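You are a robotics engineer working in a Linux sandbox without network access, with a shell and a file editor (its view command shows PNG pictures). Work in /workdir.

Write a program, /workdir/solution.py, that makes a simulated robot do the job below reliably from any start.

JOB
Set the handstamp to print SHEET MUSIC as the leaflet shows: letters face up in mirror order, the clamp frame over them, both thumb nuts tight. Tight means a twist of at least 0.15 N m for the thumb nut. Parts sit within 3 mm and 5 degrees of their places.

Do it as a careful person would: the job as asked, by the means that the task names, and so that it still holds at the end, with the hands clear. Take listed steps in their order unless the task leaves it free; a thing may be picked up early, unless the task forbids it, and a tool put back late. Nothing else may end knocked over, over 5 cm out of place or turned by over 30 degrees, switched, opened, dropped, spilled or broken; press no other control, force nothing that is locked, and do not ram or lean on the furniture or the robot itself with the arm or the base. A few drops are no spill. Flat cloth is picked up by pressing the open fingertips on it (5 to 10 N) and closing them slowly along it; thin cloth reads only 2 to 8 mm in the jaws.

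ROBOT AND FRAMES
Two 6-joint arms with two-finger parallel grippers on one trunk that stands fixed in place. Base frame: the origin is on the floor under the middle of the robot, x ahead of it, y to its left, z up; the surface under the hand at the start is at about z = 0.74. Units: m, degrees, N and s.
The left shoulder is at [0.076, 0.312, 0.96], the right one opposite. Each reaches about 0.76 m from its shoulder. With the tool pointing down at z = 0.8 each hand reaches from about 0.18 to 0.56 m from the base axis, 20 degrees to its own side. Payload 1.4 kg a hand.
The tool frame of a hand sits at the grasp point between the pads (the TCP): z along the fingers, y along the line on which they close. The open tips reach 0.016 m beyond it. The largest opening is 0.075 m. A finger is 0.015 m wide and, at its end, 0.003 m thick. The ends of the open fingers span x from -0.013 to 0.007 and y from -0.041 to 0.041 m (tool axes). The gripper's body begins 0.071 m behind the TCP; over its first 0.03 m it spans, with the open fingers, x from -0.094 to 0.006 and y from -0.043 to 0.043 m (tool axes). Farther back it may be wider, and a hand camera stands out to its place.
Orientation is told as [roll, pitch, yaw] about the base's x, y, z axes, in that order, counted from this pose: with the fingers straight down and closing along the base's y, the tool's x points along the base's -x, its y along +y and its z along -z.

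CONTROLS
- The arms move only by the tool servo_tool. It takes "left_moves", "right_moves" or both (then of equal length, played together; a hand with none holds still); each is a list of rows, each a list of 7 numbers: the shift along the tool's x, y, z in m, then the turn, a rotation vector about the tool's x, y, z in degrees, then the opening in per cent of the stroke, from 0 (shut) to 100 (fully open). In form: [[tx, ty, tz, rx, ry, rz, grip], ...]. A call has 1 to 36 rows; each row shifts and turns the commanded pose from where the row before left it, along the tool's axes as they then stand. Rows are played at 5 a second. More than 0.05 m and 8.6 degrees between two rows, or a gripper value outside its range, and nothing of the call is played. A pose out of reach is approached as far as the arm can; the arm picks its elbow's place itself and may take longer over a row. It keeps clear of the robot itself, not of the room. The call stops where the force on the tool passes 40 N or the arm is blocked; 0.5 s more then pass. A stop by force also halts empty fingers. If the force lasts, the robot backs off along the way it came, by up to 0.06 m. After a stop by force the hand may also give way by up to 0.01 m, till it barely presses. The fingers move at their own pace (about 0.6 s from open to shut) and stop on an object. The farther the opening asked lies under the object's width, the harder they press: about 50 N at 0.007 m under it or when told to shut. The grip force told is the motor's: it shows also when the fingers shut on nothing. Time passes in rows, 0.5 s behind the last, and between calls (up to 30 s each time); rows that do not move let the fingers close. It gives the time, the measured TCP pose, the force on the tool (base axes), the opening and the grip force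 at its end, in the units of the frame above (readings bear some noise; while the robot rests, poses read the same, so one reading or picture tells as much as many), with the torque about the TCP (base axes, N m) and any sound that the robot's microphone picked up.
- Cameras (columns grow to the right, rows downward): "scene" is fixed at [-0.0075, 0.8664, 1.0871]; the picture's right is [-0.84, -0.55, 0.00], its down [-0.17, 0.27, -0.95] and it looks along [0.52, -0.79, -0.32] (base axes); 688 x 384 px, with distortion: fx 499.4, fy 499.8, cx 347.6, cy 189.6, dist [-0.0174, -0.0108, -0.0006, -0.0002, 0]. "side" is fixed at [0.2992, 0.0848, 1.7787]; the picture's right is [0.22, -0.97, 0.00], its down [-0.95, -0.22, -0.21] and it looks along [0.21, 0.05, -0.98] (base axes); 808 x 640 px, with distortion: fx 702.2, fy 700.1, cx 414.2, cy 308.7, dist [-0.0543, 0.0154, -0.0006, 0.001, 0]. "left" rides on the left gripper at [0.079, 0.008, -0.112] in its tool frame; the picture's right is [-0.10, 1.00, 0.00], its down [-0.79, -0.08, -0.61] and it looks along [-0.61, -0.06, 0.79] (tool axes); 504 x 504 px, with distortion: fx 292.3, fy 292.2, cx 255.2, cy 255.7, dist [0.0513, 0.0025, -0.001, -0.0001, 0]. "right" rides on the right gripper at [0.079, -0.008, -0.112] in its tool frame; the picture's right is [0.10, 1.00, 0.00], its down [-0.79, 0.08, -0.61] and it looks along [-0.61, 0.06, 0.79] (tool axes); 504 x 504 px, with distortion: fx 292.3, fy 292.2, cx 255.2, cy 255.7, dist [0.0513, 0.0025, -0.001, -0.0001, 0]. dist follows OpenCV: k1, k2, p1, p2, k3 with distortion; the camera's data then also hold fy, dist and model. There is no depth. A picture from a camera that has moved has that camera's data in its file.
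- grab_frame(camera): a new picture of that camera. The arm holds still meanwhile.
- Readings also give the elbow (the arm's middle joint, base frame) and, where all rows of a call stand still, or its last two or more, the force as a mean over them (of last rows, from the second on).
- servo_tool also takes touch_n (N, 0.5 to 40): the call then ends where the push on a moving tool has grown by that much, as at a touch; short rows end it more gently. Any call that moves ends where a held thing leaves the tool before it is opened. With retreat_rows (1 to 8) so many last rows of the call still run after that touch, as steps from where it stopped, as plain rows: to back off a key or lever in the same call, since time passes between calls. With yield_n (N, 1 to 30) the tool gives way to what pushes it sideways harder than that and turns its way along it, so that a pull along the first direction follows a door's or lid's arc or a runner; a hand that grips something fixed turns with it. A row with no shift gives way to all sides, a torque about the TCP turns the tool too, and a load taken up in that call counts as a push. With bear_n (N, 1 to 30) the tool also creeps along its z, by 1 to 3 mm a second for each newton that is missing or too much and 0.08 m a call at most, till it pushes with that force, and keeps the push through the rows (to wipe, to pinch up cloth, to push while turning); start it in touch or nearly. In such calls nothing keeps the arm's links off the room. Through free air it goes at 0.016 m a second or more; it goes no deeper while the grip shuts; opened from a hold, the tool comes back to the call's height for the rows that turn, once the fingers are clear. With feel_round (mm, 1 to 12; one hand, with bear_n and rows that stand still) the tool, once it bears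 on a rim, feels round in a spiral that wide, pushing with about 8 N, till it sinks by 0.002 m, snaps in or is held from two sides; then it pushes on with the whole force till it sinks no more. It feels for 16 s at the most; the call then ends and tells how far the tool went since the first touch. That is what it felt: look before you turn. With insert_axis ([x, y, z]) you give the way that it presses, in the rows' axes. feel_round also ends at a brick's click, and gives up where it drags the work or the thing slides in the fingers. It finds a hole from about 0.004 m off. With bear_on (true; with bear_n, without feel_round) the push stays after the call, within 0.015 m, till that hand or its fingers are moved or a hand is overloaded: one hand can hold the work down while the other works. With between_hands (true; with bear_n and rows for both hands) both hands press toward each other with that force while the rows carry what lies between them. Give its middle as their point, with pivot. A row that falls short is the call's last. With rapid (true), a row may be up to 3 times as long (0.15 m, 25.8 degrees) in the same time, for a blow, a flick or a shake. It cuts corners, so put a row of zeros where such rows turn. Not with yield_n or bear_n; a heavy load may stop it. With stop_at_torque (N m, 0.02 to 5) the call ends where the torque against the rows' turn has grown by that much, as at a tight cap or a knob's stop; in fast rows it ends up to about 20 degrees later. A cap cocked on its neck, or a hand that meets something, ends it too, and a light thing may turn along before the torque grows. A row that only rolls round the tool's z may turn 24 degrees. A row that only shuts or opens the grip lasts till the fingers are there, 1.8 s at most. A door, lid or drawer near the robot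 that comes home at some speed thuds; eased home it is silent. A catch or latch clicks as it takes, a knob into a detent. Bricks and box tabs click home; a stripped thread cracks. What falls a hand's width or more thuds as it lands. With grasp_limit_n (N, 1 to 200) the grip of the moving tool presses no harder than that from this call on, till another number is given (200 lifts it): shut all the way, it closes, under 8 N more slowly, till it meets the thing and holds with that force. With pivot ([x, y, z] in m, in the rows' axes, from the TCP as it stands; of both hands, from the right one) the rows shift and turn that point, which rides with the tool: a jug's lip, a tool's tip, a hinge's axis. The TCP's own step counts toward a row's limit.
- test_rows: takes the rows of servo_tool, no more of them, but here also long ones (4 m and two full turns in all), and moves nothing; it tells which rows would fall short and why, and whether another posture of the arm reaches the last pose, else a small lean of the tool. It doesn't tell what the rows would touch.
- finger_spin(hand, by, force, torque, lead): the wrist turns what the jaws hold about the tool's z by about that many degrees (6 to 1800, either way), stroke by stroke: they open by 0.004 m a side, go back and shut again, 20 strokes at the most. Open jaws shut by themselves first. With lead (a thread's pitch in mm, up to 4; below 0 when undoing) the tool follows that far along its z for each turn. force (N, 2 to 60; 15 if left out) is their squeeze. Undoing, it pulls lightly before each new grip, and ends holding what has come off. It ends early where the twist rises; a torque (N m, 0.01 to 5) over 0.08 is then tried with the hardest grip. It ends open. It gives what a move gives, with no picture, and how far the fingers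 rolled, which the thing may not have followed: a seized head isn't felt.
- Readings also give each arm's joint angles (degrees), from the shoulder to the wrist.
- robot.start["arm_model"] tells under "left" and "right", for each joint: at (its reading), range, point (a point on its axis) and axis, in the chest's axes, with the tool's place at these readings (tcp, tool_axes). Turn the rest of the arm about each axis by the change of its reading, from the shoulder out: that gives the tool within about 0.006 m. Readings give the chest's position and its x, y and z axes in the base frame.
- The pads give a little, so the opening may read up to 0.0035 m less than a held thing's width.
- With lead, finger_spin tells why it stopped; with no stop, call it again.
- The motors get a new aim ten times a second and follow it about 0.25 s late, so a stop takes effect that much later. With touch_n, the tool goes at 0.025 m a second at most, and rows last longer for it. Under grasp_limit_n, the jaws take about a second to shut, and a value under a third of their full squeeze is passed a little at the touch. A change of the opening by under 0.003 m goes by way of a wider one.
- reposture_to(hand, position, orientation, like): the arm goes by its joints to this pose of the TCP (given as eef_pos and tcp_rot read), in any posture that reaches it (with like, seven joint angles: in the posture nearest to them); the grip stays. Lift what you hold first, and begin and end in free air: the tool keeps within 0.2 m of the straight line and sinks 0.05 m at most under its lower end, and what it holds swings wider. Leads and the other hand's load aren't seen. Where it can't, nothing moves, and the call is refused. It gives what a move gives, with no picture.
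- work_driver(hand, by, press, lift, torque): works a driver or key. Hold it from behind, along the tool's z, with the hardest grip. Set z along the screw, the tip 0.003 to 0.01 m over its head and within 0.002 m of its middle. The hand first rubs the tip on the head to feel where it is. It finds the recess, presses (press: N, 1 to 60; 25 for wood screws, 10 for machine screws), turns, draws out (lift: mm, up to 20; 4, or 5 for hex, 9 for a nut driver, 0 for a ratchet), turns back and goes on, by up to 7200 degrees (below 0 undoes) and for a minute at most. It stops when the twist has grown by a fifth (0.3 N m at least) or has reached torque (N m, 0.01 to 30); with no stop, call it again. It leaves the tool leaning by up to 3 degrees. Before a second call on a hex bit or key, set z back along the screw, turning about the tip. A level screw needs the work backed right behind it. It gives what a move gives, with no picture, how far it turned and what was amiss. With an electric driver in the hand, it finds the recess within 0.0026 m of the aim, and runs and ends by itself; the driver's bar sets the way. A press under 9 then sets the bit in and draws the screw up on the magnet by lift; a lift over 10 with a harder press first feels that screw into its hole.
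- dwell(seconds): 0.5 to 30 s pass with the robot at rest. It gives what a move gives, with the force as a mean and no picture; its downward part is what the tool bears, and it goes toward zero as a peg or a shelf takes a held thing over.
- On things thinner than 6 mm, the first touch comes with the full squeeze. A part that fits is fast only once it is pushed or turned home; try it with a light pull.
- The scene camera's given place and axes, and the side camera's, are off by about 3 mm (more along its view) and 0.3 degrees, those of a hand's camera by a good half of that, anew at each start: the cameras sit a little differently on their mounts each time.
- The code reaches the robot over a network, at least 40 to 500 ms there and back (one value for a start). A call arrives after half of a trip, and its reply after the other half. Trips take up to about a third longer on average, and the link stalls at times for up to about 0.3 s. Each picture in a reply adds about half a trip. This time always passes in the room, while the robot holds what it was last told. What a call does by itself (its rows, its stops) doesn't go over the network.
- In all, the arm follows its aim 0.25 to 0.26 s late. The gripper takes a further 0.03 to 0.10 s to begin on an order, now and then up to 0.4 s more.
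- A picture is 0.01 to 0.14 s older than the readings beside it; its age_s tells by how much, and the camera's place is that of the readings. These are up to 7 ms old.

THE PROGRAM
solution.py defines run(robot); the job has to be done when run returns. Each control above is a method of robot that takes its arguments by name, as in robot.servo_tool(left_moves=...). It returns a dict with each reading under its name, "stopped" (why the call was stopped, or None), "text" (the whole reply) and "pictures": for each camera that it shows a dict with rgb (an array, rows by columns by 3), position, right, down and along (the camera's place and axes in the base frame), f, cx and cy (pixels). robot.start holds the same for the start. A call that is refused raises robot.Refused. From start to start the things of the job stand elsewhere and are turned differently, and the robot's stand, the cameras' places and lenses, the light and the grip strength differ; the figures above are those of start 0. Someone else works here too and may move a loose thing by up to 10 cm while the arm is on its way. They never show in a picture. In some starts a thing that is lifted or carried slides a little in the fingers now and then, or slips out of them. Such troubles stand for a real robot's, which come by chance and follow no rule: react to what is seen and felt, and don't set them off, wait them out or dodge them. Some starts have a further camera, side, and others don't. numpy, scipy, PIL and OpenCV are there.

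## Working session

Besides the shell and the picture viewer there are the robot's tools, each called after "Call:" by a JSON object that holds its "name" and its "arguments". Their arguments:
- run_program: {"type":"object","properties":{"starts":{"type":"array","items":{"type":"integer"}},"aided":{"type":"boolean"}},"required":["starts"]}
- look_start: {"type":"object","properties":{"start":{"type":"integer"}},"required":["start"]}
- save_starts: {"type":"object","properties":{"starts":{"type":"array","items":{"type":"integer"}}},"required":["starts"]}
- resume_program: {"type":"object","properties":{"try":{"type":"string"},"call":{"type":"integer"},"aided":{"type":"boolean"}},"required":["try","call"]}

Start 0 reads:
t: 0.0
left_eef_pos: [0.2571, 0.4717, 0.9954]
left_tcp_rot: [0.8, -0.2, 0.1]
left_ft_force: [0.9, 0.1, -0.5]
left_moment: [0.03, 0.01, -0.01]
left_opening: 0.075
left_grasp_force: 0.1
left_joint angles: [-35.2, 4.7, 0.0, 96.2, 78.5, 90.6, -35.0]
left_elbow: [0.0932, 0.326, 1.2236]
right_eef_pos: [0.2617, -0.0826, 1.0095]
right_tcp_rot: [-0.2, -0.2, 0.1]
right_ft_force: [0.3, 0.8, -1.1]
right_moment: [0.02, 0.01, -0.01]
right_opening: 0.075
right_grasp_force: 0.1
right_joint angles: [41.7, 12.7, 0.0, 83.6, 83.7, 90.3, 41.6]
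right_elbow: [0.1198, -0.2515, 1.2181]
chest position: [-0.0, 0.0002, 0.96]
chest axes: [[1.0, -0.0004, 0.0], [0.0004, 1.0, 0.0], [0.0, 0.0, 1.0]]
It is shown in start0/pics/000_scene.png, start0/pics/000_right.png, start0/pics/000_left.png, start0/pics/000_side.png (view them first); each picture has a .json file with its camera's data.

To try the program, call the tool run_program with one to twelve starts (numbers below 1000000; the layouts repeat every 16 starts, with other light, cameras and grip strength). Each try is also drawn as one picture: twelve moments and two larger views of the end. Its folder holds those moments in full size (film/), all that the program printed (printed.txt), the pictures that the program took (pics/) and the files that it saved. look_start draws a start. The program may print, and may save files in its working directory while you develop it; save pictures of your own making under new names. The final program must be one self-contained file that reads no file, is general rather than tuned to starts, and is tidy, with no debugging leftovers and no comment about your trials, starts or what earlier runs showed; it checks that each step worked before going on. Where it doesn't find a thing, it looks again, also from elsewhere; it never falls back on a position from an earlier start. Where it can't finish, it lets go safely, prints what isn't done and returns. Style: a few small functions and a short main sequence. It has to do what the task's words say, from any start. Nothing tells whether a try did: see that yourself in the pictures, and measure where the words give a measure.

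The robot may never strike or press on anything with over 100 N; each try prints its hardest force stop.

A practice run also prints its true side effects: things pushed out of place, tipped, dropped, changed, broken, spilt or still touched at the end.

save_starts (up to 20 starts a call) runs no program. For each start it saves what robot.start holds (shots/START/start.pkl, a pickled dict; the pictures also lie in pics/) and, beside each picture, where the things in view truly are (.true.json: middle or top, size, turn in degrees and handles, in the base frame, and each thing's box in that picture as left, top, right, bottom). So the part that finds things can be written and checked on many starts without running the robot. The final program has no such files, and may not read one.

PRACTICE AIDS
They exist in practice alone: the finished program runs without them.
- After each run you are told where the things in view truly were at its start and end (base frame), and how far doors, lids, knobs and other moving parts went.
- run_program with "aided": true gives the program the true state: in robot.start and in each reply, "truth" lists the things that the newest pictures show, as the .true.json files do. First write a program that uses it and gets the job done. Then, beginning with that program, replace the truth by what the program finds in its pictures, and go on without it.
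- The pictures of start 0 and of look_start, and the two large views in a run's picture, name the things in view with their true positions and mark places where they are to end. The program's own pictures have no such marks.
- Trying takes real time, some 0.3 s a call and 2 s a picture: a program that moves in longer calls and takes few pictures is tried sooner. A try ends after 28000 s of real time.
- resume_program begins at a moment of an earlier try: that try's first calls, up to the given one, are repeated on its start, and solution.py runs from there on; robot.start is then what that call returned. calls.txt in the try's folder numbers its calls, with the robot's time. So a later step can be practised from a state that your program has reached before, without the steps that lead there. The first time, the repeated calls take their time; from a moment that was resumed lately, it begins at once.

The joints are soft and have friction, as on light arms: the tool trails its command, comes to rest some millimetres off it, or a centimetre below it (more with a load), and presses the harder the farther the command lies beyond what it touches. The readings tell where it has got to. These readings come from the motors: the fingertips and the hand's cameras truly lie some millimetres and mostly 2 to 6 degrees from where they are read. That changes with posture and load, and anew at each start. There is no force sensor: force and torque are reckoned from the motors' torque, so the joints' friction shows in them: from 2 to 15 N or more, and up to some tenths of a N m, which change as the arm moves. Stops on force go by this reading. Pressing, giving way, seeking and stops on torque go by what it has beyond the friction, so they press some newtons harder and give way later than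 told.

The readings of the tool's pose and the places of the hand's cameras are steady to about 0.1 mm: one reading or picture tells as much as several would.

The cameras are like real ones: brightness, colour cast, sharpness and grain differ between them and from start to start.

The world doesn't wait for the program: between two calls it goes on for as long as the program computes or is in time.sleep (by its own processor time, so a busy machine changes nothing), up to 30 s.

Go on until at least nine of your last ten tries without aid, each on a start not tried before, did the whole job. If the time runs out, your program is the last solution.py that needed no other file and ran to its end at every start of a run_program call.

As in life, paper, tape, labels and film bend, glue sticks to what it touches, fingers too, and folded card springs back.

```bash
cd /workdir; ls -laR . | head -50; cat start0/pics/*.json; nproc; free -g
```

```text
.:
total 16
drwxr-xr-x  4 agent agent 4096 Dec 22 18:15 .
drwxr-xr-x 22 root  root  4096 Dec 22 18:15 ..
drwxr-xr-x  2 agent agent 4096 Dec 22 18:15 pics
drwxr-xr-x  3 agent agent 4096 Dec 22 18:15 start0

./pics:
total 8
drwxr-xr-x 2 agent agent 4096 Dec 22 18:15 .
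drwxr-xr-x 4 agent agent 4096 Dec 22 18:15 ..

./start0:
total 12
drwxr-xr-x 3 agent agent 4096 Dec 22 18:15 .
drwxr-xr-x 4 agent agent 4096 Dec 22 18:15 ..
drwxr-xr-x 2 agent agent 4096 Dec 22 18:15 pics

./start0/pics:
total 1580
drwxr-xr-x 2 agent agent   4096 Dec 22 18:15 .
drwxr-xr-x 3 agent agent   4096 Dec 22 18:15 ..
-rw-r--r-- 1 agent agent    276 Jan  1  1970 000_left.json
-rw-r--r-- 1 agent agent 299090 Jan  1  1970 000_left.png
-rw-r--r-- 1 agent agent    276 Jan  1  1970 000_right.json
-rw-r--r-- 1 agent agent 300551 Jan  1  1970 000_right.png
-rw-r--r-- 1 agent agent    280 Jan  1  1970 000_scene.json
-rw-r--r-- 1 agent agent 338809 Jan  1  1970 000_scene.png
-rw-r--r-- 1 agent agent    275 Jan  1  1970 000_side.json
-rw-r--r-- 1 agent agent 644718 Jan  1  1970 000_side.png
{"position": [0.1767, 0.4772, 1.1073], "right": [0.0945, 0.9954, 0.0123], "down": [0.7852, -0.0821, 0.6138], "along": [0.612, -0.0484, -0.7894], "f": 292.3, "cx": 255.2, "cy": 255.7, "fy": 292.2, "dist": [0.0513, 0.0025, -0.001, -0.0001, 0], "model": "radial", "age_s": 0.037}{"position": [0.1826, -0.0904, 1.1212], "right": [-0.0998, 0.995, -0.0058], "down": [0.7851, 0.0823, 0.614], "along": [0.6114, 0.0568, -0.7893], "f": 292.3, "cx": 255.2, "cy": 255.7, "fy": 292.2, "dist": [0.0513, 0.0025, -0.001, -0.0001, 0], "model": "radial", "age_s": 0.033}{"position": [-0.0075, 0.8664, 1.0871], "right": [-0.837, -0.5471, 0.0], "down": [-0.1742, 0.2665, -0.9479], "along": [0.5187, -0.7935, -0.3184], "f": 499.4, "cx": 347.6, "cy": 189.6, "fy": 499.8, "dist": [-0.0174, -0.0108, -0.0006, -0.0002, 0], "model": "radial", "age_s": 0.043}{"position": [0.2992, 0.0848, 1.7787], "right": [0.2224, -0.975, 0.0], "down": [-0.9531, -0.2174, -0.2104], "along": [0.2051, 0.0468, -0.9776], "f": 702.2, "cx": 414.2, "cy":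 308.7, "fy": 700.1, "dist": [-0.0543, 0.0154, -0.0006, 0.001, 0], "model": "radial", "age_s": 0.051}2
               total        used        free      shared  buff/cache   available
Mem:               3           0           3           0           0           3
Swap:              0           0           0
```

View /workdir/start0/pics/000_scene.png

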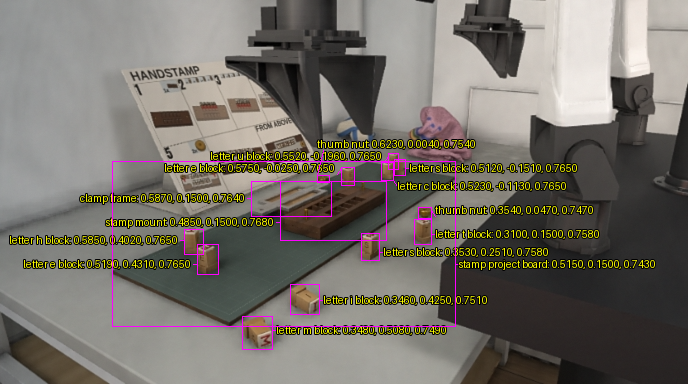

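View /workdir/start0/pics/000_right.png

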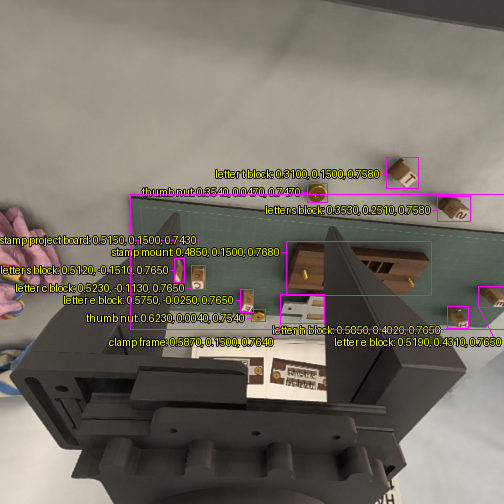

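View /workdir/start0/pics/000_left.png

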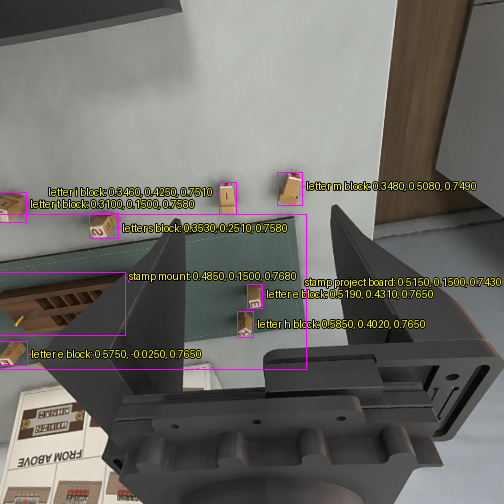

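View /workdir/start0/pics/000_side.png

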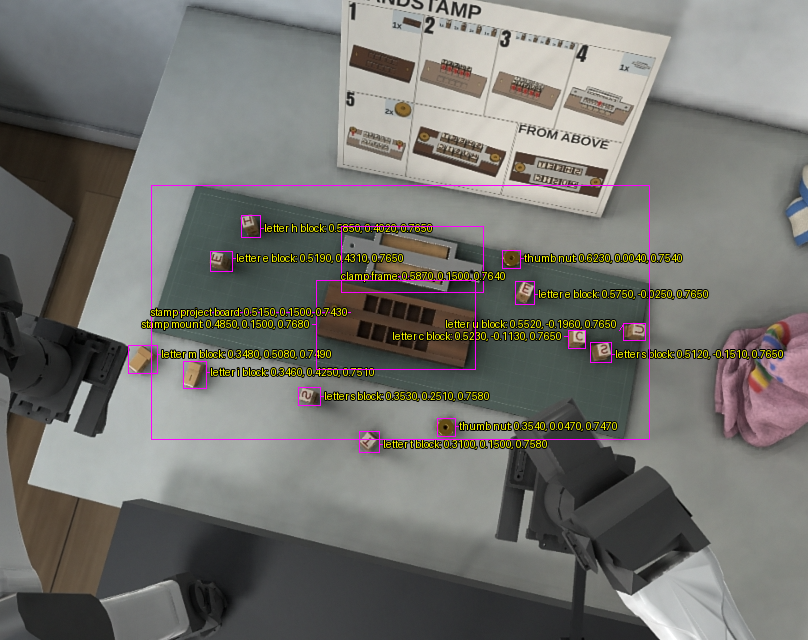

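Call:
{"name": "save_starts", "arguments": {"starts": [0,1,2,3,4,5,6,7,8,9,10,11,12,13,14,15]}}

```text
shots/0: start.pkl, pics/000_scene.true.json, pics/000_right.true.json, pics/000_left.true.json, pics/000_side.true.json
shots/1: start.pkl, pics/000_scene.true.json, pics/000_right.true.json, pics/000_left.true.json, pics/000_side.true.json
shots/2: start.pkl, pics/000_scene.true.json, pics/000_right.true.json, pics/000_left.true.json, pics/000_side.true.json
shots/3: start.pkl, pics/000_scene.true.json, pics/000_right.true.json, pics/000_left.true.json, pics/000_side.true.json
shots/4: start.pkl, pics/000_scene.true.json, pics/000_right.true.json, pics/000_left.true.json, pics/000_side.true.json
shots/5: start.pkl, pics/000_scene.true.json, pics/000_right.true.json, pics/000_left.true.json, pics/000_side.true.json
shots/6: start.pkl, pics/000_scene.true.json, pics/000_right.true.json, pics/000_left.true.json, pics/000_side.true.json
shots/7: start.pkl, pics/000_scene.true.json, pics/000_right.true.json, pics/000_left.true.json, pics/000_side.true.json
shots/8: start.pkl, pics/000_scene.true.json, pics/000_right.true.json, pics/000_left.true.json, pics/000_side.true.json
shots/9: start.pkl, pics/000_scene.true.json, pics/000_right.true.json, pics/000_left.true.json, pics/000_side.true.json
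shots/10: start.pkl, pics/000_scene.true.json, pics/000_right.true.json, pics/000_left.true.json, pics/000_side.true.json
shots/11: start.pkl, pics/000_scene.true.json, pics/000_right.true.json, pics/000_left.true.json, pics/000_side.true.json
shots/12: start.pkl, pics/000_scene.true.json, pics/000_right.true.json, pics/000_left.true.json, pics/000_side.true.json
shots/13: start.pkl, pics/000_scene.true.json, pics/000_right.true.json, pics/000_left.true.json, pics/000_side.true.json
shots/14: start.pkl, pics/000_scene.true.json, pics/000_right.true.json, pics/000_left.true.json, pics/000_side.true.json
shots/15: start.pkl, pics/000_scene.true.json, pics/000_right.true.json, pics/000_left.true.json, pics/000_side.true.json
```

```bash
cd /workdir; ls -R shots/0; cat shots/0/pics/000_side.true.json; python3 -c "
import pickle
s=pickle.load(open('shots/0/start.pkl','rb'))
for k,v in s.items():
    if k=='pictures':
        for c,p in v.items(): print(c,{a:(b if a!='rgb' else b.shape) for a,b in p.items()})
    else: print(k,':',v)
"; python3 -c "import cv2,scipy,numpy,sys;print(cv2.__version__,scipy.__version__,numpy.__version__,sys.version)"; pip list 2>/dev/null
```

```text
shots/0:
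pics
start.pkl

shots/0/pics:
000_left.json
000_left.png
000_left.true.json
000_right.json
000_right.png
000_right.true.json
000_scene.json
000_scene.png
000_scene.true.json
000_side.json
000_side.png
000_side.true.json
{"time_s": 0.0, "things": [{"name": "letter s block", "centre": [0.512, -0.151, 0.765], "size": [0.018, 0.024, 0.037], "yaw": 113.0, "tilt": 0, "foot_top_z": [0.747, 0.784], "box": [590, 342, 611, 362]}, {"name": "letter h block", "centre": [0.585, 0.402, 0.765], "size": [0.018, 0.024, 0.037], "yaw": 119.0, "tilt": 0, "foot_top_z": [0.747, 0.784], "box": [241, 215, 260, 237]}, {"name": "letter e block", "centre": [0.575, -0.025, 0.765], "size": [0.018, 0.024, 0.037], "yaw": 79.0, "tilt": 0, "foot_top_z": [0.747, 0.784], "box": [515, 281, 534, 304]}, {"name": "letter e block", "centre": [0.519, 0.431, 0.765], "size": [0.018, 0.024, 0.037], "yaw": -180.0, "tilt": 0, "foot_top_z": [0.747, 0.784], "box": [210, 251, 232, 271]}, {"name": "letter t block", "centre": [0.31, 0.15, 0.758], "size": [0.018, 0.024, 0.037], "yaw": 62.0, "tilt": 0, "foot_top_z": [0.74, 0.777], "box": [359, 431, 379, 452]}, {"name": "letter m block", "centre": [0.348, 0.508, 0.749], "size": [0.018, 0.024, 0.037], "yaw": 7.0, "tilt": 90, "foot_top_z": [0.74, 0.758], "box": [128, 345, 157, 373]}, {"name": "letter u block", "centre": [0.552, -0.196, 0.765], "size": [0.018, 0.024, 0.037], "yaw": 3.0, "tilt": 0, "foot_top_z": [0.747, 0.784], "box": [623, 323, 645, 340]}, {"name": "letter s block", "centre": [0.353, 0.251, 0.758], "size": [0.018, 0.024, 0.037], "yaw": 176.0, "tilt": 0, "foot_top_z": [0.74, 0.777], "box": [298, 387, 320, 405]}, {"name": "letter i block", "centre": [0.346, 0.425, 0.751], "size": [0.018, 0.024, 0.037], "yaw": 83.0, "tilt": 97, "foot_top_z": [0.737, 0.765], "box":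 [183, 361, 206, 388]}, {"name": "letter c block", "centre": [0.523, -0.113, 0.765], "size": [0.018, 0.024, 0.037], "yaw": 100.0, "tilt": 0, "foot_top_z": [0.747, 0.784], "box": [568, 330, 585, 348]}, {"name": "clamp frame", "centre": [0.587, 0.15, 0.764], "size": [0.212, 0.076, 0.006], "yaw": -90.0, "tilt": 0, "foot_top_z": [0.761, 0.767], "box": [341, 226, 483, 292]}, {"name": "thumb nut", "centre": [0.354, 0.047, 0.747], "size": [0.026, 0.025, 0.015], "yaw": -29.0, "tilt": 0, "foot_top_z": [0.74, 0.755], "box": [437, 418, 455, 436]}, {"name": "thumb nut", "centre": [0.623, 0.004, 0.754], "size": [0.026, 0.025, 0.015], "yaw": 38.0, "tilt": 0, "foot_top_z": [0.747, 0.762], "box": [502, 250, 520, 268]}, {"name": "stamp mount", "centre": [0.485, 0.15, 0.768], "size": [0.22, 0.084, 0.042], "yaw": -90.0, "tilt": 0, "foot_top_z": [0.747, 0.789], "box": [316, 280, 475, 369]}, {"name": "stamp project board", "centre": [0.515, 0.15, 0.743], "size": [0.72, 0.24, 0.007], "yaw": -90.0, "tilt": 0, "foot_top_z": [0.74, 0.747], "box": [151, 185, 649, 439]}]}stopped : None
text : t: 0.0
left_eef_pos: [0.2571, 0.4717, 0.9954]
left_tcp_rot: [0.8, -0.2, 0.1]
left_ft_force: [0.9, 0.1, -0.5]
left_moment: [0.03, 0.01, -0.01]
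left_opening: 0.075
left_grasp_force: 0.1
left_joint angles: [-35.2, 4.7, 0.0, 96.2, 78.5, 90.6, -35.0]
left_elbow: [0.0932, 0.326, 1.2236]
right_eef_pos: [0.2617, -0.0826, 1.0095]
right_tcp_rot: [-0.2, -0.2, 0.1]
right_ft_force: [0.3, 0.8, -1.1]
right_moment: [0.02, 0.01, -0.01]
right_opening: 0.075
right_grasp_force: 0.1
right_joint angles: [41.7, 12.7, 0.0, 83.6, 83.7, 90.3, 41.6]
right_elbow: [0.1198, -0.2515, 1.2181]
chest position: [-0.0, 0.0002, 0.96]
chest axes: [[1.0, -0.0004, 0.0], [0.0004, 1.0, 0.0], [0.0, 0.0, 1.0]]
t : 0.0
left_eef_pos : [0.2571, 0.4717, 0.9954]
left_tcp_rot : [0.8, -0.2, 0.1]
left_ft_force : [0.9, 0.1, -0.5]
left_moment : [0.03, 0.01, -0.01]
left_opening : 0.075
left_grasp_force : 0.1
left_joint angles : [-35.2, 4.7, 0.0, 96.2, 78.5, 90.6, -35.0]
left_elbow : [0.0932, 0.326, 1.2236]
right_eef_pos : [0.2617, -0.0826, 1.0095]
right_tcp_rot : [-0.2, -0.2, 0.1]
right_ft_force : [0.3, 0.8, -1.1]
right_moment : [0.02, 0.01, -0.01]
right_opening : 0.075
right_grasp_force : 0.1
right_joint angles : [41.7, 12.7, 0.0, 83.6, 83.7, 90.3, 41.6]
right_elbow : [0.1198, -0.2515, 1.2181]
chest position : [-0.0, 0.0002, 0.96]
chest axes : [[1.0, -0.0004, 0.0], [0.0004, 1.0, 0.0], [0.0, 0.0, 1.0]]
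scene {'position': array([-0.0075,  0.8664,  1.0871]), 'right': array([-0.837 , -0.5471,  0.    ]), 'down': array([-0.1742,  0.2665, -0.9479]), 'along': array([ 0.5187, -0.7935, -0.3184]), 'f': 499.4, 'cx': 347.6, 'cy': 189.6, 'fy': 499.8, 'dist': array([-0.0174, -0.0108, -0.0006, -0.0002,  0.    ]), 'model': 'radial', 'age_s': 0.043, 'rgb': (384, 688, 3)}
right {'position': array([ 0.1826, -0.0904,  1.1212]), 'right': array([-0.0998,  0.995 , -0.0058]), 'down': array([0.7851, 0.0823, 0.614 ]), 'along': array([ 0.6114,  0.0568, -0.7893]), 'f': 292.3, 'cx': 255.2, 'cy': 255.7, 'fy': 292.2, 'dist': array([ 0.0513,  0.0025, -0.001 , -0.0001,  0.    ]), 'model': 'radial', 'age_s': 0.033, 'rgb': (504, 504, 3)}
left {'position': array([0.1767, 0.4772, 1.1073]), 'right': array([0.0945, 0.9954, 0.0123]), 'down': array([ 0.7852, -0.0821,  0.6138]), 'along': array([ 0.612 , -0.0484, -0.7894]), 'f': 292.3, 'cx': 255.2, 'cy': 255.7, 'fy': 292.2, 'dist': array([ 0.0513,  0.0025, -0.001 , -0.0001,  0.    ]), 'model': 'radial', 'age_s': 0.037, 'rgb': (504, 504, 3)}
side {'position': array([0.2992, 0.0848, 1.7787]), 'right': array([ 0.2224, -0.975 ,  0.    ]), 'down': array([-0.9531, -0.2174, -0.2104]), 'along': array([ 0.2051,  0.0468, -0.9776]), 'f': 702.2, 'cx': 414.2, 'cy': 308.7, 'fy': 700.1, 'dist': array([-0.0543,  0.0154, -0.0006,  0.001 ,  0.    ]), 'model': 'radial', 'age_s': 0.051, 'rgb': (640, 808, 3)}
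arm_model : {'left': {'at': [-35.18, 4.68, 0.0, 96.21, 78.53, 90.56, -35.03], 'range': [[-148.0, 173.0], [-88.0, 118.0], [0.0, 0.0], [2.0, 175.0], [-88.0, 88.0], [2.0, 178.0], [-118.0, 118.0]], 'point': [[0.06, 0.3, -0.0409], [0.0764, 0.3115, 0.0], [0.0764, 0.3115, 0.0], [0.0939, 0.3239, 0.2631], [0.2999, 0.469, 0.2758], [0.3328, 0.4923, 0.2022], [0.3006, 0.47, 0.1665]], 'axis': [[0.0, 0.0, -1.0], [-0.5761, 0.8174, 0.0], [0.0, 0.0, 0.0], [-0.5761, 0.8174, 0.0], [-0.5761, 0.8174, 0.0], [0.8173, 0.5761, 0.0102], [-0.0027, -0.0139, 0.9999]], 'slides': [False, False, False, False, False, False, False], 'tcp': [0.2569, 0.4717, 0.0354], 'tool_axes': [[-1.0, -0.0026, -0.0028], [-0.0026, 0.9999, 0.0139], [0.0027, 0.0139, -0.9999]]}, 'right': {'at': [41.7, 12.72, 0.0, 83.59, 83.72, 90.27, 41.57], 'range': [[-148.0, 173.0], [-88.0, 118.0], [0.0, 0.0], [2.0, 175.0], [-88.0, 88.0], [2.0, 178.0], [-118.0, 118.0]], 'point': [[0.06, -0.3, -0.0409], [0.0749, -0.2867, 0.0], [0.0749, -0.2867, 0.0], [0.1183, -0.248, 0.2575], [0.3051, -0.0816, 0.2902], [0.3345, -0.0554, 0.2162], [0.3052, -0.0818, 0.1809]], 'axis': [[0.0, 0.0, 1.0], [-0.6652, 0.7467, 0.0], [0.0, 0.0, 0.0], [-0.6652, 0.7467, 0.0], [-0.6652, 0.7467, 0.0], [-0.7467, -0.6652, 0.0005], [0.0028, -0.0039, -1.0]], 'slides': [False, False, False, False, False, False, False], 'tcp': [0.2615, -0.0824, 0.0498], 'tool_axes': [[-1.0, -0.0023, -0.0028], [-0.0023, 1.0, -0.0039], [0.0028, -0.0039, -1.0]]}}
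4.12.0 1.16.1 2.3.5 3.13.15 (main, Aug  5 2026, 12:25:43) [GCC 15.3.0]
```

```bash
cd /workdir; mkdir -p w; cat > w/summ.py <<'E'
import pickle,json,glob,numpy as np
for i in range(16):
    s=pickle.load(open(f'shots/{i}/start.pkl','rb'))
    print('==',i,list(s.keys())[-6:], 'L',s['left_eef_pos'],'R',s['right_eef_pos'], s['chest position'])
    for c in ('scene','side'):
        if c in s: print('  ',c,s[c]['position'],s[c]['along'],s[c]['f'],s[c]['rgb'].shape)
    th={}
    for f in glob.glob(f'shots/{i}/pics/*.true.json'):
        for t in json.load(open(f))['things']:
            th[(t['name'],tuple(t['centre']))]=t
    for k,t in sorted(th.items()):
        print('     ',t['name'],t['centre'],t['size'],t['yaw'],t['tilt'],t['foot_top_z'])
E
python3 w/summ.py
```

```text
== 0 ['right_joint angles', 'right_elbow', 'chest position', 'chest axes', 'pictures', 'arm_model'] L [0.2571, 0.4717, 0.9954] R [0.2617, -0.0826, 1.0095] [-0.0, 0.0002, 0.96]
      clamp frame [0.587, 0.15, 0.764] [0.212, 0.076, 0.006] -90.0 0 [0.761, 0.767]
      letter c block [0.523, -0.113, 0.765] [0.018, 0.024, 0.037] 100.0 0 [0.747, 0.784]
      letter e block [0.519, 0.431, 0.765] [0.018, 0.024, 0.037] -180.0 0 [0.747, 0.784]
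      letter e block [0.575, -0.025, 0.765] [0.018, 0.024, 0.037] 79.0 0 [0.747, 0.784]
      letter h block [0.585, 0.402, 0.765] [0.018, 0.024, 0.037] 119.0 0 [0.747, 0.784]
      letter i block [0.346, 0.425, 0.751] [0.018, 0.024, 0.037] 83.0 97 [0.737, 0.765]
      letter m block [0.348, 0.508, 0.749] [0.018, 0.024, 0.037] 7.0 90 [0.74, 0.758]
      letter s block [0.353, 0.251, 0.758] [0.018, 0.024, 0.037] 176.0 0 [0.74, 0.777]
      letter s block [0.512, -0.151, 0.765] [0.018, 0.024, 0.037] 113.0 0 [0.747, 0.784]
      letter t block [0.31, 0.15, 0.758] [0.018, 0.024, 0.037] 62.0 0 [0.74, 0.777]
      letter u block [0.552, -0.196, 0.765] [0.018, 0.024, 0.037] 3.0 0 [0.747, 0.784]
      stamp mount [0.485, 0.15, 0.768] [0.22, 0.084, 0.042] -90.0 0 [0.747, 0.789]
      stamp project board [0.515, 0.15, 0.743] [0.72, 0.24, 0.007] -90.0 0 [0.74, 0.747]
      thumb nut [0.354, 0.047, 0.747] [0.026, 0.025, 0.015] -29.0 0 [0.74, 0.755]
      thumb nut [0.623, 0.004, 0.754] [0.026, 0.025, 0.015] 38.0 0 [0.747, 0.762]
== 1 ['right_joint angles', 'right_elbow', 'chest position', 'chest axes', 'pictures', 'arm_model'] L [0.2928, 0.4136, 0.9662] R [0.2873, -0.1703, 0.9921] [0.0, -0.0001, 0.9599]
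      clamp frame [0.637, 0.0, 0.764] [0.212, 0.076, 0.006] -90.0 0 [0.761, 0.767]
      letter c block [0.501, -0.146, 0.765] [0.018, 0.024, 0.037] -35.0 0 [0.747, 0.784]
      letter e block [0.378, -0.035, 0.758] [0.018, 0.024, 0.037] 10.0 0 [0.74, 0.777]
      letter e block [0.707, -0.005, 0.758] [0.018, 0.024, 0.037] 106.0 0 [0.74, 0.777]
      letter h block [0.524, 0.247, 0.765] [0.018, 0.024, 0.037] -23.0 0 [0.747, 0.784]
      letter i block [0.371, 0.194, 0.758] [0.018, 0.024, 0.037] 88.0 0 [0.74, 0.777]
      letter m block [0.396, 0.277, 0.758] [0.018, 0.024, 0.037] -44.0 0 [0.74, 0.777]
      letter s block [0.342, 0.037, 0.758] [0.018, 0.024, 0.037] 118.0 0 [0.74, 0.777]
      letter s block [0.648, -0.316, 0.765] [0.018, 0.024, 0.037] -177.0 0 [0.747, 0.784]
      letter t block [0.623, 0.335, 0.765] [0.018, 0.024, 0.037] 88.0 0 [0.747, 0.784]
      letter u block [0.574, -0.258, 0.765] [0.018, 0.024, 0.037] 118.0 0 [0.747, 0.784]
      stamp mount [0.535, 0.0, 0.768] [0.22, 0.084, 0.042] -90.0 0 [0.747, 0.789]
      stamp project board [0.565, 0.0, 0.743] [0.72, 0.24, 0.007] -90.0 0 [0.74, 0.747]
      thumb nut [0.507, -0.355, 0.754] [0.026, 0.025, 0.015] 75.0 0 [0.747, 0.762]
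      thumb nut [0.517, 0.366, 0.751] [0.026, 0.025, 0.015] -169.0 48 [0.735, 0.768]
== 2 ['right_joint angles', 'right_elbow', 'chest position', 'chest axes', 'pictures', 'arm_model'] L [0.316, 0.1052, 0.9693] R [0.3115, -0.2413, 0.9689] [-0.0, 0.0001, 0.9601]
      clamp frame [0.587, 0.05, 0.764] [0.212, 0.076, 0.006] -90.0 0 [0.761, 0.767]
      frame rest [0.587, 0.05, 0.754] [0.1, 0.072, 0.014] -90.0 0 [0.747, 0.761]
      letter c block [0.606, -0.247, 0.765] [0.018, 0.024, 0.037] -76.0 0 [0.747, 0.784]
      letter e block [0.373, 0.084, 0.758] [0.018, 0.024, 0.037] 72.0 0 [0.74, 0.777]
      letter e block [0.409, -0.203, 0.765] [0.018, 0.024, 0.037] 135.0 0 [0.747, 0.784]
      letter h block [0.415, 0.326, 0.765] [0.018, 0.024, 0.037] 65.0 0 [0.747, 0.784]
      letter i block [0.483, 0.363, 0.765] [0.018, 0.024, 0.037] -107.0 0 [0.747, 0.784]
      letter m block [0.69, 0.269, 0.749] [0.018, 0.024, 0.037] 144.0 90 [0.74, 0.758]
      letter s block [0.518, -0.231, 0.765] [0.018, 0.024, 0.037] 91.0 0 [0.747, 0.784]
      letter s block [0.582, -0.159, 0.765] [0.018, 0.024, 0.037] 156.0 0 [0.747, 0.784]
      letter t block [0.287, 0.144, 0.758] [0.018, 0.024, 0.037] -145.0 0 [0.74, 0.777]
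      letter u block [0.472, -0.177, 0.765] [0.018, 0.024, 0.037] 75.0 0 [0.747, 0.784]
      stamp mount [0.485, 0.05, 0.768] [0.22, 0.084, 0.042] -90.0 0 [0.747, 0.789]
      stamp project board [0.515, 0.05, 0.743] [0.72, 0.24, 0.007] -90.0 0 [0.74, 0.747]
      thumb nut [0.537, 0.398, 0.754] [0.026, 0.025, 0.015] -104.0 0 [0.747, 0.762]
      thumb nut [0.575, -0.101, 0.754] [0.026, 0.025, 0.015] -136.0 0 [0.747, 0.762]
== 3 ['right_joint angles', 'right_elbow', 'chest position', 'chest axes', 'pictures', 'arm_model'] L [0.3073, 0.1293, 0.9694] R [0.3039, -0.1366, 0.9964] [0.0, 0.0, 0.9599]
      clamp frame [0.587, 0.1, 0.764] [0.212, 0.076, 0.006] -90.0 0 [0.761, 0.767]
      frame rest [0.587, 0.1, 0.754] [0.1, 0.072, 0.014] -90.0 0 [0.747, 0.761]
      letter c block [0.385, 0.064, 0.758] [0.018, 0.024, 0.037] -177.0 0 [0.74, 0.777]
      letter e block [0.28, 0.245, 0.758] [0.018, 0.024, 0.037] 156.0 0 [0.74, 0.777]
      letter e block [0.628, -0.095, 0.765] [0.018, 0.024, 0.037] 25.0 0 [0.747, 0.784]
      letter h block [0.452, 0.444, 0.765] [0.018, 0.024, 0.037] 63.0 0 [0.747, 0.784]
      letter i block [0.343, 0.361, 0.758] [0.018, 0.024, 0.037] 161.0 0 [0.74, 0.777]
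      letter m block [0.409, 0.182, 0.765] [0.018, 0.024, 0.037] 59.0 0 [0.747, 0.784]
      letter s block [0.535, -0.057, 0.765] [0.018, 0.024, 0.037] -102.0 0 [0.747, 0.784]
      letter s block [0.574, -0.231, 0.765] [0.018, 0.024, 0.037] -141.0 0 [0.747, 0.784]
      letter t block [0.432, 0.382, 0.765] [0.018, 0.024, 0.037] 172.0 0 [0.747, 0.784]
      letter u block [0.521, -0.259, 0.765] [0.018, 0.024, 0.037] -176.0 0 [0.747, 0.784]
      stamp mount [0.485, 0.1, 0.768] [0.22, 0.084, 0.042] -90.0 0 [0.747, 0.789]
      stamp project board [0.515, 0.1, 0.743] [0.72, 0.24, 0.007] -90.0 0 [0.74, 0.747]
      thumb nut [0.235, -0.203, 0.747] [0.026, 0.025, 0.015] -84.0 0 [0.74, 0.755]
      thumb nut [0.562, 0.241, 0.754] [0.026, 0.025, 0.015] 115.0 0 [0.747, 0.762]
== 4 ['right_joint angles', 'right_elbow', 'chest position', 'chest axes', 'pictures', 'arm_model'] L [0.2764, 0.189, 1.0258] R [0.2967, -0.408, 0.9884] [-0.0, 0.0002, 0.96]
      clamp frame [0.637, 0.2, 0.764] [0.212, 0.076, 0.006] -90.0 0 [0.761, 0.767]Traceback (most recent call last):
  File "/workdir/w/summ.py", line 12, in <module>
    print('     ',t['name'],t['centre'],t['size'],t['yaw'],t['tilt'],t['foot_top_z'])
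                                        ~^^^^^^^^
KeyError: 'size'
```

```bash
cd /workdir; cat > w/summ.py <<'E'
import pickle,json,glob,numpy as np
for i in range(16):
    s=pickle.load(open(f'shots/{i}/start.pkl','rb'))
    P=s['pictures']
    print('==',i,list(P), 'L',s['left_eef_pos'],'R',s['right_eef_pos'])
    for c in ('scene','side'):
        if c in P: print('  ',c,P[c]['position'],P[c]['along'],P[c]['f'],P[c]['rgb'].shape)
    th={}
    for f in glob.glob(f'shots/{i}/pics/*.true.json'):
        for t in json.load(open(f))['things']:
            th[(t['name'],tuple(t.get('centre',t.get('top',[]))))]=t
    if i<4: continue
    o=[]
    for k,t in sorted(th.items()):
        if 'size' not in t: print('    ??',t); continue
        if t['name'] in('frame rest','clamp frame'): continue
        n=t['name'].replace('letter ','').replace(' block','')
        o.append(f"{n} {t['centre'][0]},{t['centre'][1]},{t['centre'][2]} y{t['yaw']:.0f}"+(f" TILT{t['tilt']}" if t['tilt'] else ''))
    print('    ',' | '.join(o))
E
python3 w/summ.py
```

```text
== 0 ['scene', 'right', 'left', 'side'] L [0.2571, 0.4717, 0.9954] R [0.2617, -0.0826, 1.0095]
   scene [-0.0075  0.8664  1.0871] [ 0.5187 -0.7935 -0.3184] 499.4 (384, 688, 3)
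   side [0.2992 0.0848 1.7787] [ 0.2051  0.0468 -0.9776] 702.2 (640, 808, 3)
== 1 ['scene', 'right', 'left', 'side'] L [0.2928, 0.4136, 0.9662] R [0.2873, -0.1703, 0.9921]
   scene [-0.0172 -0.6819  1.2776] [ 0.5026  0.7215 -0.4763] 511.5 (384, 688, 3)
   side [ 0.3065 -0.1938  1.7956] [ 0.1755  0.1688 -0.9699] 776.3 (640, 808, 3)
== 2 ['scene', 'right', 'left', 'side'] L [0.316, 0.1052, 0.9693] R [0.3115, -0.2413, 0.9689]
   scene [-0.045   1.1312  1.2718] [ 0.4447 -0.8364 -0.3205] 511.5 (384, 688, 3)
   side [ 0.1239 -0.037   2.0888] [ 0.2709  0.0453 -0.9615] 828.9 (640, 808, 3)
== 3 ['scene', 'right', 'left', 'side'] L [0.3073, 0.1293, 0.9694] R [0.3039, -0.1366, 0.9964]
   scene [0.0892 0.8869 1.1325] [ 0.3396 -0.8887 -0.308 ] 505.2 (384, 688, 3)
   side [0.531  0.5356 2.0551] [-0.0369 -0.3559 -0.9338] 789.5 (640, 808, 3)
== 4 ['scene', 'right', 'left', 'side'] L [0.2764, 0.189, 1.0258] R [0.2967, -0.408, 0.9884]
   scene [0.3994 0.9612 1.3096] [ 0.0749 -0.8283 -0.5552] 433.2 (384, 688, 3)
   side [0.6283 0.3113 1.8471] [-0.1291 -0.0639 -0.9896] 651.2 (640, 808, 3)
    ?? {'name': 'closet door', 'centre': [0.277, -0.616, 1.056], 'handles': [[-0.09, -0.574, 1.0]], 'moves': 'slides', 'axis': [1.0, 0.0, 0.0], 'now': 0.88, 'shut_open': [0.0, 0.88]}
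    ?? {'name': 'pink t-shirt', 'centre': [0.589, -0.375, 0.775], 'corners': [[0.561, -0.475, 0.746], [0.691, -0.439, 0.748], [0.627, -0.29, 0.75], [0.48, -0.308, 0.744]], 'top_z': 0.867, 'own_corners': [[0.508, -0.371, 0.742], [0.584, -0.352, 0.741], [0.605, -0.474, 0.741], [0.528, -0.302, 0.743]], 'lies_open': 0.17, 'neck': [0.681, -0.428, 0.742], 'box': [-4, 308, 39, 388]}
     c 0.642,-0.016,0.765 y75 | e 0.404,0.325,0.758 y-9 | e 0.451,-0.147,0.765 y89 | h 0.456,0.359,0.765 y-54 | i 0.459,0.188,0.765 y-170 | m 0.476,0.55,0.765 y-69 | s 0.401,0.038,0.758 y23 | s 0.504,-0.206,0.758 y-153 | t 0.667,0.466,0.765 y-23 | u 0.386,0.217,0.758 y-83 | stamp mount 0.535,0.2,0.768 y-90 | thumb nut 0.436,0.486,0.75 y90 TILT41 | thumb nut 0.696,0.019,0.748 y-42 TILT7
== 5 ['scene', 'right', 'left', 'side'] L [0.3081, 0.382, 0.9669] R [0.2592, -0.296, 0.9688]
   scene [0.1474 0.8513 1.121 ] [ 0.3139 -0.9064 -0.2827] 511.5 (384, 688, 3)
   side [0.1982 0.1763 1.796 ] [ 0.1867 -0.2083 -0.9601] 613.8 (640, 808, 3)
    ?? {'name': 'pink t-shirt', 'centre': [0.539, -0.575, 0.775], 'corners': [[0.511, -0.675, 0.746], [0.641, -0.639, 0.748], [0.577, -0.49, 0.75], [0.431, -0.507, 0.744]], 'top_z': 0.867, 'own_corners': [[0.458, -0.57, 0.742], [0.534, -0.552, 0.741], [0.555, -0.673, 0.741], [0.478, -0.502, 0.743]], 'lies_open': 0.17, 'neck': [0.631, -0.628, 0.742]}
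     c 0.461,-0.353,0.765 y63 | e 0.372,-0.083,0.758 y-146 | e 0.584,-0.273,0.765 y57 | h 0.306,0.209,0.758 y162 | i 0.421,0.271,0.765 y164 | m 0.671,0.064,0.758 y30 | s 0.34,0.058,0.758 y-79 | s 0.406,-0.359,0.765 y116 | t 0.61,0.299,0.765 y-25 | u 0.44,-0.216,0.765 y-13 | stamp mount 0.485,0.0,0.768 y-90 | thumb nut 0.399,0.039,0.754 y45 | thumb nut 0.564,0.222,0.754 y-52
== 6 ['scene', 'right', 'left', 'side'] L [0.2404, 0.492, 0.9682] R [0.3139, -0.1097, 0.9694]
   scene [0.8033 0.9376 1.1828] [-0.4091 -0.8147 -0.411 ] 425.9 (384, 688, 3)
   side [ 0.3278 -0.1956  1.7953] [ 0.1632  0.2544 -0.9532] 704.3 (640, 808, 3)
     c 0.403,0.134,0.751 y-100 TILT97 | e 0.447,-0.17,0.765 y80 | e 0.521,0.283,0.765 y76 | h 0.563,0.348,0.765 y55 | i 0.683,0.359,0.765 y27 | m 0.711,0.316,0.758 y-95 | s 0.466,0.037,0.765 y-5 | s 0.484,-0.291,0.749 y-173 TILT90 | t 0.616,0.502,0.749 y-48 TILT90 | u 0.577,-0.218,0.765 y14 | stamp mount 0.535,0.1,0.768 y-90 | stamp project board 0.565,0.1,0.743 y-90 | thumb nut 0.59,0.256,0.754 y85 | thumb nut 0.725,0.128,0.747 y103
== 7 ['scene', 'right', 'left', 'side'] L [0.2961, 0.3419, 1.005] R [0.3061, -0.3799, 0.967]
   scene [0.2448 1.023  1.1834] [ 0.206  -0.9004 -0.3832] 462.3 (384, 688, 3)
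   side [-0.063   0.1082  2.1816] [ 0.3263 -0.0061 -0.9452] 802.4 (640, 808, 3)
    ?? {'name': 'closet door', 'centre': [0.227, -0.666, 1.056], 'handles': [[-0.14, -0.624, 1.0]], 'moves': 'slides', 'axis': [1.0, 0.0, 0.0], 'now': 0.88, 'shut_open': [0.0, 0.88]}
    ?? {'name': 'pink t-shirt', 'centre': [0.539, -0.425, 0.775], 'corners': [[0.511, -0.525, 0.746], [0.641, -0.489, 0.748], [0.577, -0.34, 0.75], [0.43, -0.357, 0.744]], 'top_z': 0.867, 'own_corners': [[0.458, -0.421, 0.742], [0.534, -0.402, 0.741], [0.555, -0.524, 0.741], [0.478, -0.352, 0.743]], 'lies_open': 0.17, 'neck': [0.63, -0.478, 0.742]}
     c 0.315,0.151,0.758 y-51 | e 0.392,0.538,0.758 y136 | e 0.625,-0.051,0.765 y15 | h 0.587,0.389,0.765 y174 | i 0.684,0.389,0.749 y-158 TILT90 | m 0.328,0.451,0.758 y-23 | s 0.364,-0.066,0.758 y151 | s 0.607,-0.14,0.765 y-145 | t 0.508,0.316,0.765 y145 | u 0.486,-0.018,0.765 y20 | stamp mount 0.485,0.15,0.768 y-90 | thumb nut 0.413,0.184,0.754 y-25 | thumb nut 0.617,0.306,0.754 y169
== 8 ['scene', 'right', 'left', 'side'] L [0.2834, 0.4378, 0.9676] R [0.3475, -0.1856, 0.9687]
   scene [0.4792 0.9173 1.1331] [ 0.068  -0.9465 -0.3156] 492.4 (384, 688, 3)
   side [0.2912 0.2241 1.7884] [ 0.1526 -0.2117 -0.9653] 612.7 (640, 808, 3)
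     c 0.449,-0.221,0.765 y11 | e 0.472,0.297,0.765 y32 | e 0.71,-0.009,0.758 y-56 | h 0.495,0.198,0.765 y58 | i 0.605,0.267,0.765 y174 | m 0.584,0.403,0.765 y60 | s 0.384,0.129,0.758 y20 | s 0.517,-0.336,0.749 y-78 TILT90 | t 0.659,0.345,0.765 y7 | u 0.712,0.076,0.758 y133 | stamp mount 0.535,0.05,0.768 y-90 | stamp project board 0.565,0.05,0.743 y-90 | thumb nut 0.439,0.239,0.751 y113 TILT50 | thumb nut 0.554,-0.307,0.754 y-4
== 9 ['scene', 'right', 'left', 'side'] L [0.2874, 0.4234, 0.9659] R [0.3339, -0.2544, 0.969]
   scene [0.3528 0.9415 1.1189] [ 0.1342 -0.9397 -0.3145] 466.1 (384, 688, 3)
   side [0.2084 0.2582 1.7651] [ 0.2412 -0.2836 -0.9281] 651.1 (640, 808, 3)
    ?? {'name': 'pink t-shirt', 'centre': [0.539, -0.525, 0.775], 'corners': [[0.511, -0.625, 0.746], [0.641, -0.589, 0.748], [0.577, -0.44, 0.75], [0.43, -0.457, 0.744]], 'top_z': 0.867, 'own_corners': [[0.458, -0.521, 0.742], [0.534, -0.502, 0.741], [0.555, -0.624, 0.741], [0.478, -0.452, 0.743]], 'lies_open': 0.17, 'neck': [0.63, -0.578, 0.742]}
     c 0.412,-0.234,0.765 y-93 | e 0.422,-0.089,0.765 y-122 | e 0.619,0.191,0.765 y45 | h 0.36,0.342,0.758 y66 | i 0.476,0.274,0.765 y-18 | m 0.527,0.448,0.749 y97 TILT90 | s 0.492,-0.288,0.765 y-137 | s 0.586,-0.278,0.765 y-161 | t 0.516,0.278,0.765 y125 | u 0.671,-0.212,0.758 y-88 | stamp mount 0.485,0.05,0.768 y-90 | stamp project board 0.515,0.05,0.743 y-90 | thumb nut 0.401,0.118,0.754 y-151 | thumb nut 0.543,-0.097,0.754 y123
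== 10 ['scene', 'right', 'left', 'side'] L [0.2802, 0.4373, 0.9958] R [0.3644, -0.2103, 0.9689]
   scene [0.2535 1.0105 1.0761] [ 0.215  -0.9405 -0.2629] 475.9 (384, 688, 3)
   side [0.2633 0.3085 1.7979] [ 0.1859 -0.2275 -0.9559] 680.6 (640, 808, 3)
    ?? {'name': 'pink t-shirt', 'centre': [0.539, -0.425, 0.775], 'corners': [[0.511, -0.525, 0.746], [0.641, -0.489, 0.748], [0.577, -0.34, 0.75], [0.43, -0.357, 0.744]], 'top_z': 0.867, 'own_corners': [[0.458, -0.421, 0.742], [0.534, -0.402, 0.741], [0.555, -0.524, 0.741], [0.478, -0.352, 0.743]], 'lies_open': 0.17, 'neck': [0.63, -0.478, 0.742]}
     c 0.473,-0.253,0.758 y-39 | e 0.351,0.126,0.758 y-27 | e 0.41,-0.199,0.765 y100 | h 0.683,0.357,0.751 y65 TILT97 | i 0.423,0.419,0.765 y-57 | m 0.305,0.309,0.758 y-72 | s 0.382,0.033,0.758 y170 | s 0.448,-0.061,0.765 y13 | t 0.41,0.486,0.765 y46 | u 0.55,-0.176,0.765 y-116 | stamp mount 0.485,0.15,0.768 y-90 | stamp project board 0.515,0.15,0.743 y-90 | thumb nut 0.407,-0.112,0.754 y-133 | thumb nut 0.48,0.53,0.747 y-167
== 11 ['scene', 'right', 'left', 'side'] L [0.2982, 0.402, 0.9688] R [0.3192, -0.2319, 0.9693]
   scene [-0.0762 -0.7121  1.1454] [ 0.5756  0.7439 -0.3395] 511.5 (384, 688, 3)
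   side [0.2809 0.1909 1.7786] [ 0.1214 -0.2565 -0.9589] 659.0 (640, 808, 3)
     c 0.373,-0.308,0.749 y-100 TILT90 | e 0.331,-0.028,0.758 y98 | e 0.452,0.198,0.765 y7 | h 0.668,0.209,0.758 y-22 | i 0.457,0.25,0.765 y-108 | m 0.673,0.126,0.749 y52 TILT90 | s 0.475,-0.408,0.765 y-132 | s 0.509,-0.307,0.765 y-20 | t 0.574,0.15,0.765 y-158 | u 0.661,-0.211,0.758 y-54 | stamp mount 0.485,-0.05,0.768 y-90 | stamp project board 0.515,-0.05,0.743 y-90 | thumb nut 0.397,-0.002,0.754 y110 | thumb nut 0.405,-0.172,0.754 y-72
== 12 ['scene', 'right', 'left', 'side'] L [0.2949, 0.4098, 0.9935] R [0.2942, -0.2634, 1.0212]
   scene [0.0314 1.1199 1.3732] [ 0.3606 -0.837  -0.4115] 511.5 (384, 688, 3)
   side [0.2282 0.1995 1.8015] [ 0.138  -0.2233 -0.9649] 545.0 (640, 808, 3)
     c 0.455,-0.384,0.758 y145 | e 0.421,-0.095,0.749 y-52 TILT90 | e 0.446,0.338,0.765 y18 | h 0.57,0.348,0.765 y-79 | i 0.437,0.388,0.758 y102 | m 0.63,0.259,0.765 y169 | s 0.402,0.096,0.751 y117 TILT97 | s 0.485,-0.26,0.765 y-176 | t 0.41,0.221,0.751 y-71 TILT97 | u 0.388,-0.326,0.758 y-29 | stamp mount 0.535,0.0,0.768 y-90 | thumb nut 0.596,0.178,0.754 y83 | thumb nut 0.715,-0.107,0.747 y-106
== 13 ['scene', 'right', 'left', 'side'] L [0.3196, 0.0976, 0.9716] R [0.3132, -0.1168, 0.9693]
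   scene [-0.1445  1.131   1.1998] [ 0.4456 -0.8506 -0.2791] 511.5 (384, 688, 3)
   side [ 0.6301 -0.0852  2.0975] [-0.163   0.1022 -0.9813] 828.9 (640, 808, 3)
     c 0.547,-0.244,0.765 y69 | e 0.363,0.07,0.749 y-8 TILT90 | e 0.67,-0.167,0.758 y105 | h 0.495,0.431,0.765 y-142 | i 0.463,0.369,0.765 y22 | m 0.623,0.253,0.765 y180 | s 0.461,-0.118,0.765 y-61 | s 0.589,-0.076,0.765 y-139 | t 0.305,0.424,0.758 y-53 | u 0.332,0.073,0.758 y-27 | stamp mount 0.485,0.1,0.768 y-90 | stamp project board 0.515,0.1,0.743 y-90 | thumb nut 0.338,0.261,0.747 y1 | thumb nut 0.643,-0.047,0.748 y-80 TILT8
== 14 ['scene', 'right', 'left', 'side'] L [0.2815, 0.4409, 0.968] R [0.293, -0.1567, 1.0225]
   scene [0.7277 0.9036 1.2343] [-0.2221 -0.8583 -0.4627] 437.2 (384, 688, 3)
   side [0.2794 0.1353 1.7938] [ 0.2411 -0.1402 -0.9603] 703.0 (640, 808, 3)
     c 0.469,-0.222,0.765 y-62 | e 0.417,-0.016,0.758 y-42 | e 0.522,-0.122,0.765 y-126 | h 0.486,0.477,0.749 y-160 TILT90 | i 0.416,0.104,0.758 y156 | m 0.45,0.325,0.765 y69 | s 0.396,-0.066,0.758 y177 | s 0.629,-0.241,0.765 y-108 | t 0.721,0.216,0.758 y146 | u 0.608,-0.057,0.765 y154 | stamp mount 0.535,0.1,0.768 y-90 | thumb nut 0.325,-0.055,0.747 y-173 | thumb nut 0.695,0.379,0.75 y-14 TILT34
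== 15 ['scene', 'right', 'left', 'side'] L [0.3473, 0.1882, 0.9695] R [0.3089, -0.1255, 0.9692]
   scene [-0.1072  0.7423  1.1363] [ 0.6144 -0.7144 -0.335 ] 511.5 (384, 688, 3)
   side [ 0.1747 -0.1828  2.0683] [ 0.1976  0.2529 -0.9471] 828.9 (640, 808, 3)
     c 0.406,0.097,0.765 y166 | e 0.338,0.238,0.758 y-92 | e 0.673,-0.075,0.758 y-116 | h 0.478,0.446,0.765 y69 | i 0.341,0.114,0.758 y82 | m 0.349,0.32,0.758 y132 | s 0.396,0.025,0.765 y150 | s 0.611,-0.113,0.765 y-49 | t 0.673,0.123,0.758 y-55 | u 0.495,-0.238,0.765 y147 | stamp mount 0.485,0.1,0.768 y-90 | stamp project board 0.515,0.1,0.743 y-90 | thumb nut 0.286,0.004,0.747 y-112 | thumb nut 0.365,0.387,0.747 y68
```

```bash
cd /workdir; cat > w/mont.py <<'E'
import pickle,numpy as np,cv2
S=[pickle.load(open(f'shots/{i}/start.pkl','rb'))['pictures'] for i in range(16)]
for k in range(4):
    ims=[S[i]['side']['rgb'] for i in range(4*k,4*k+4)]
    m=np.vstack([np.hstack(ims[:2]),np.hstack(ims[2:])])
    cv2.imwrite(f'w/side{k}.png',m[:,:,::-1])
ims=[S[i]['scene']['rgb'] for i in range(16)]
for k in range(2):
  m=np.vstack([np.hstack(ims[8*k+2*j:8*k+2*j+2]) for j in range(4)])
  cv2.imwrite(f'w/scene{k}.png',m[:,:,::-1])
im=S[0]['side']['rgb'][0:400,300:700]
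cv2.imwrite('w/a.png',cv2.resize(im,None,fx=3.5,fy=3.5,interpolation=cv2.INTER_CUBIC)[:,:,::-1])
E
python3 w/mont.py
```

```text
(no output)
```

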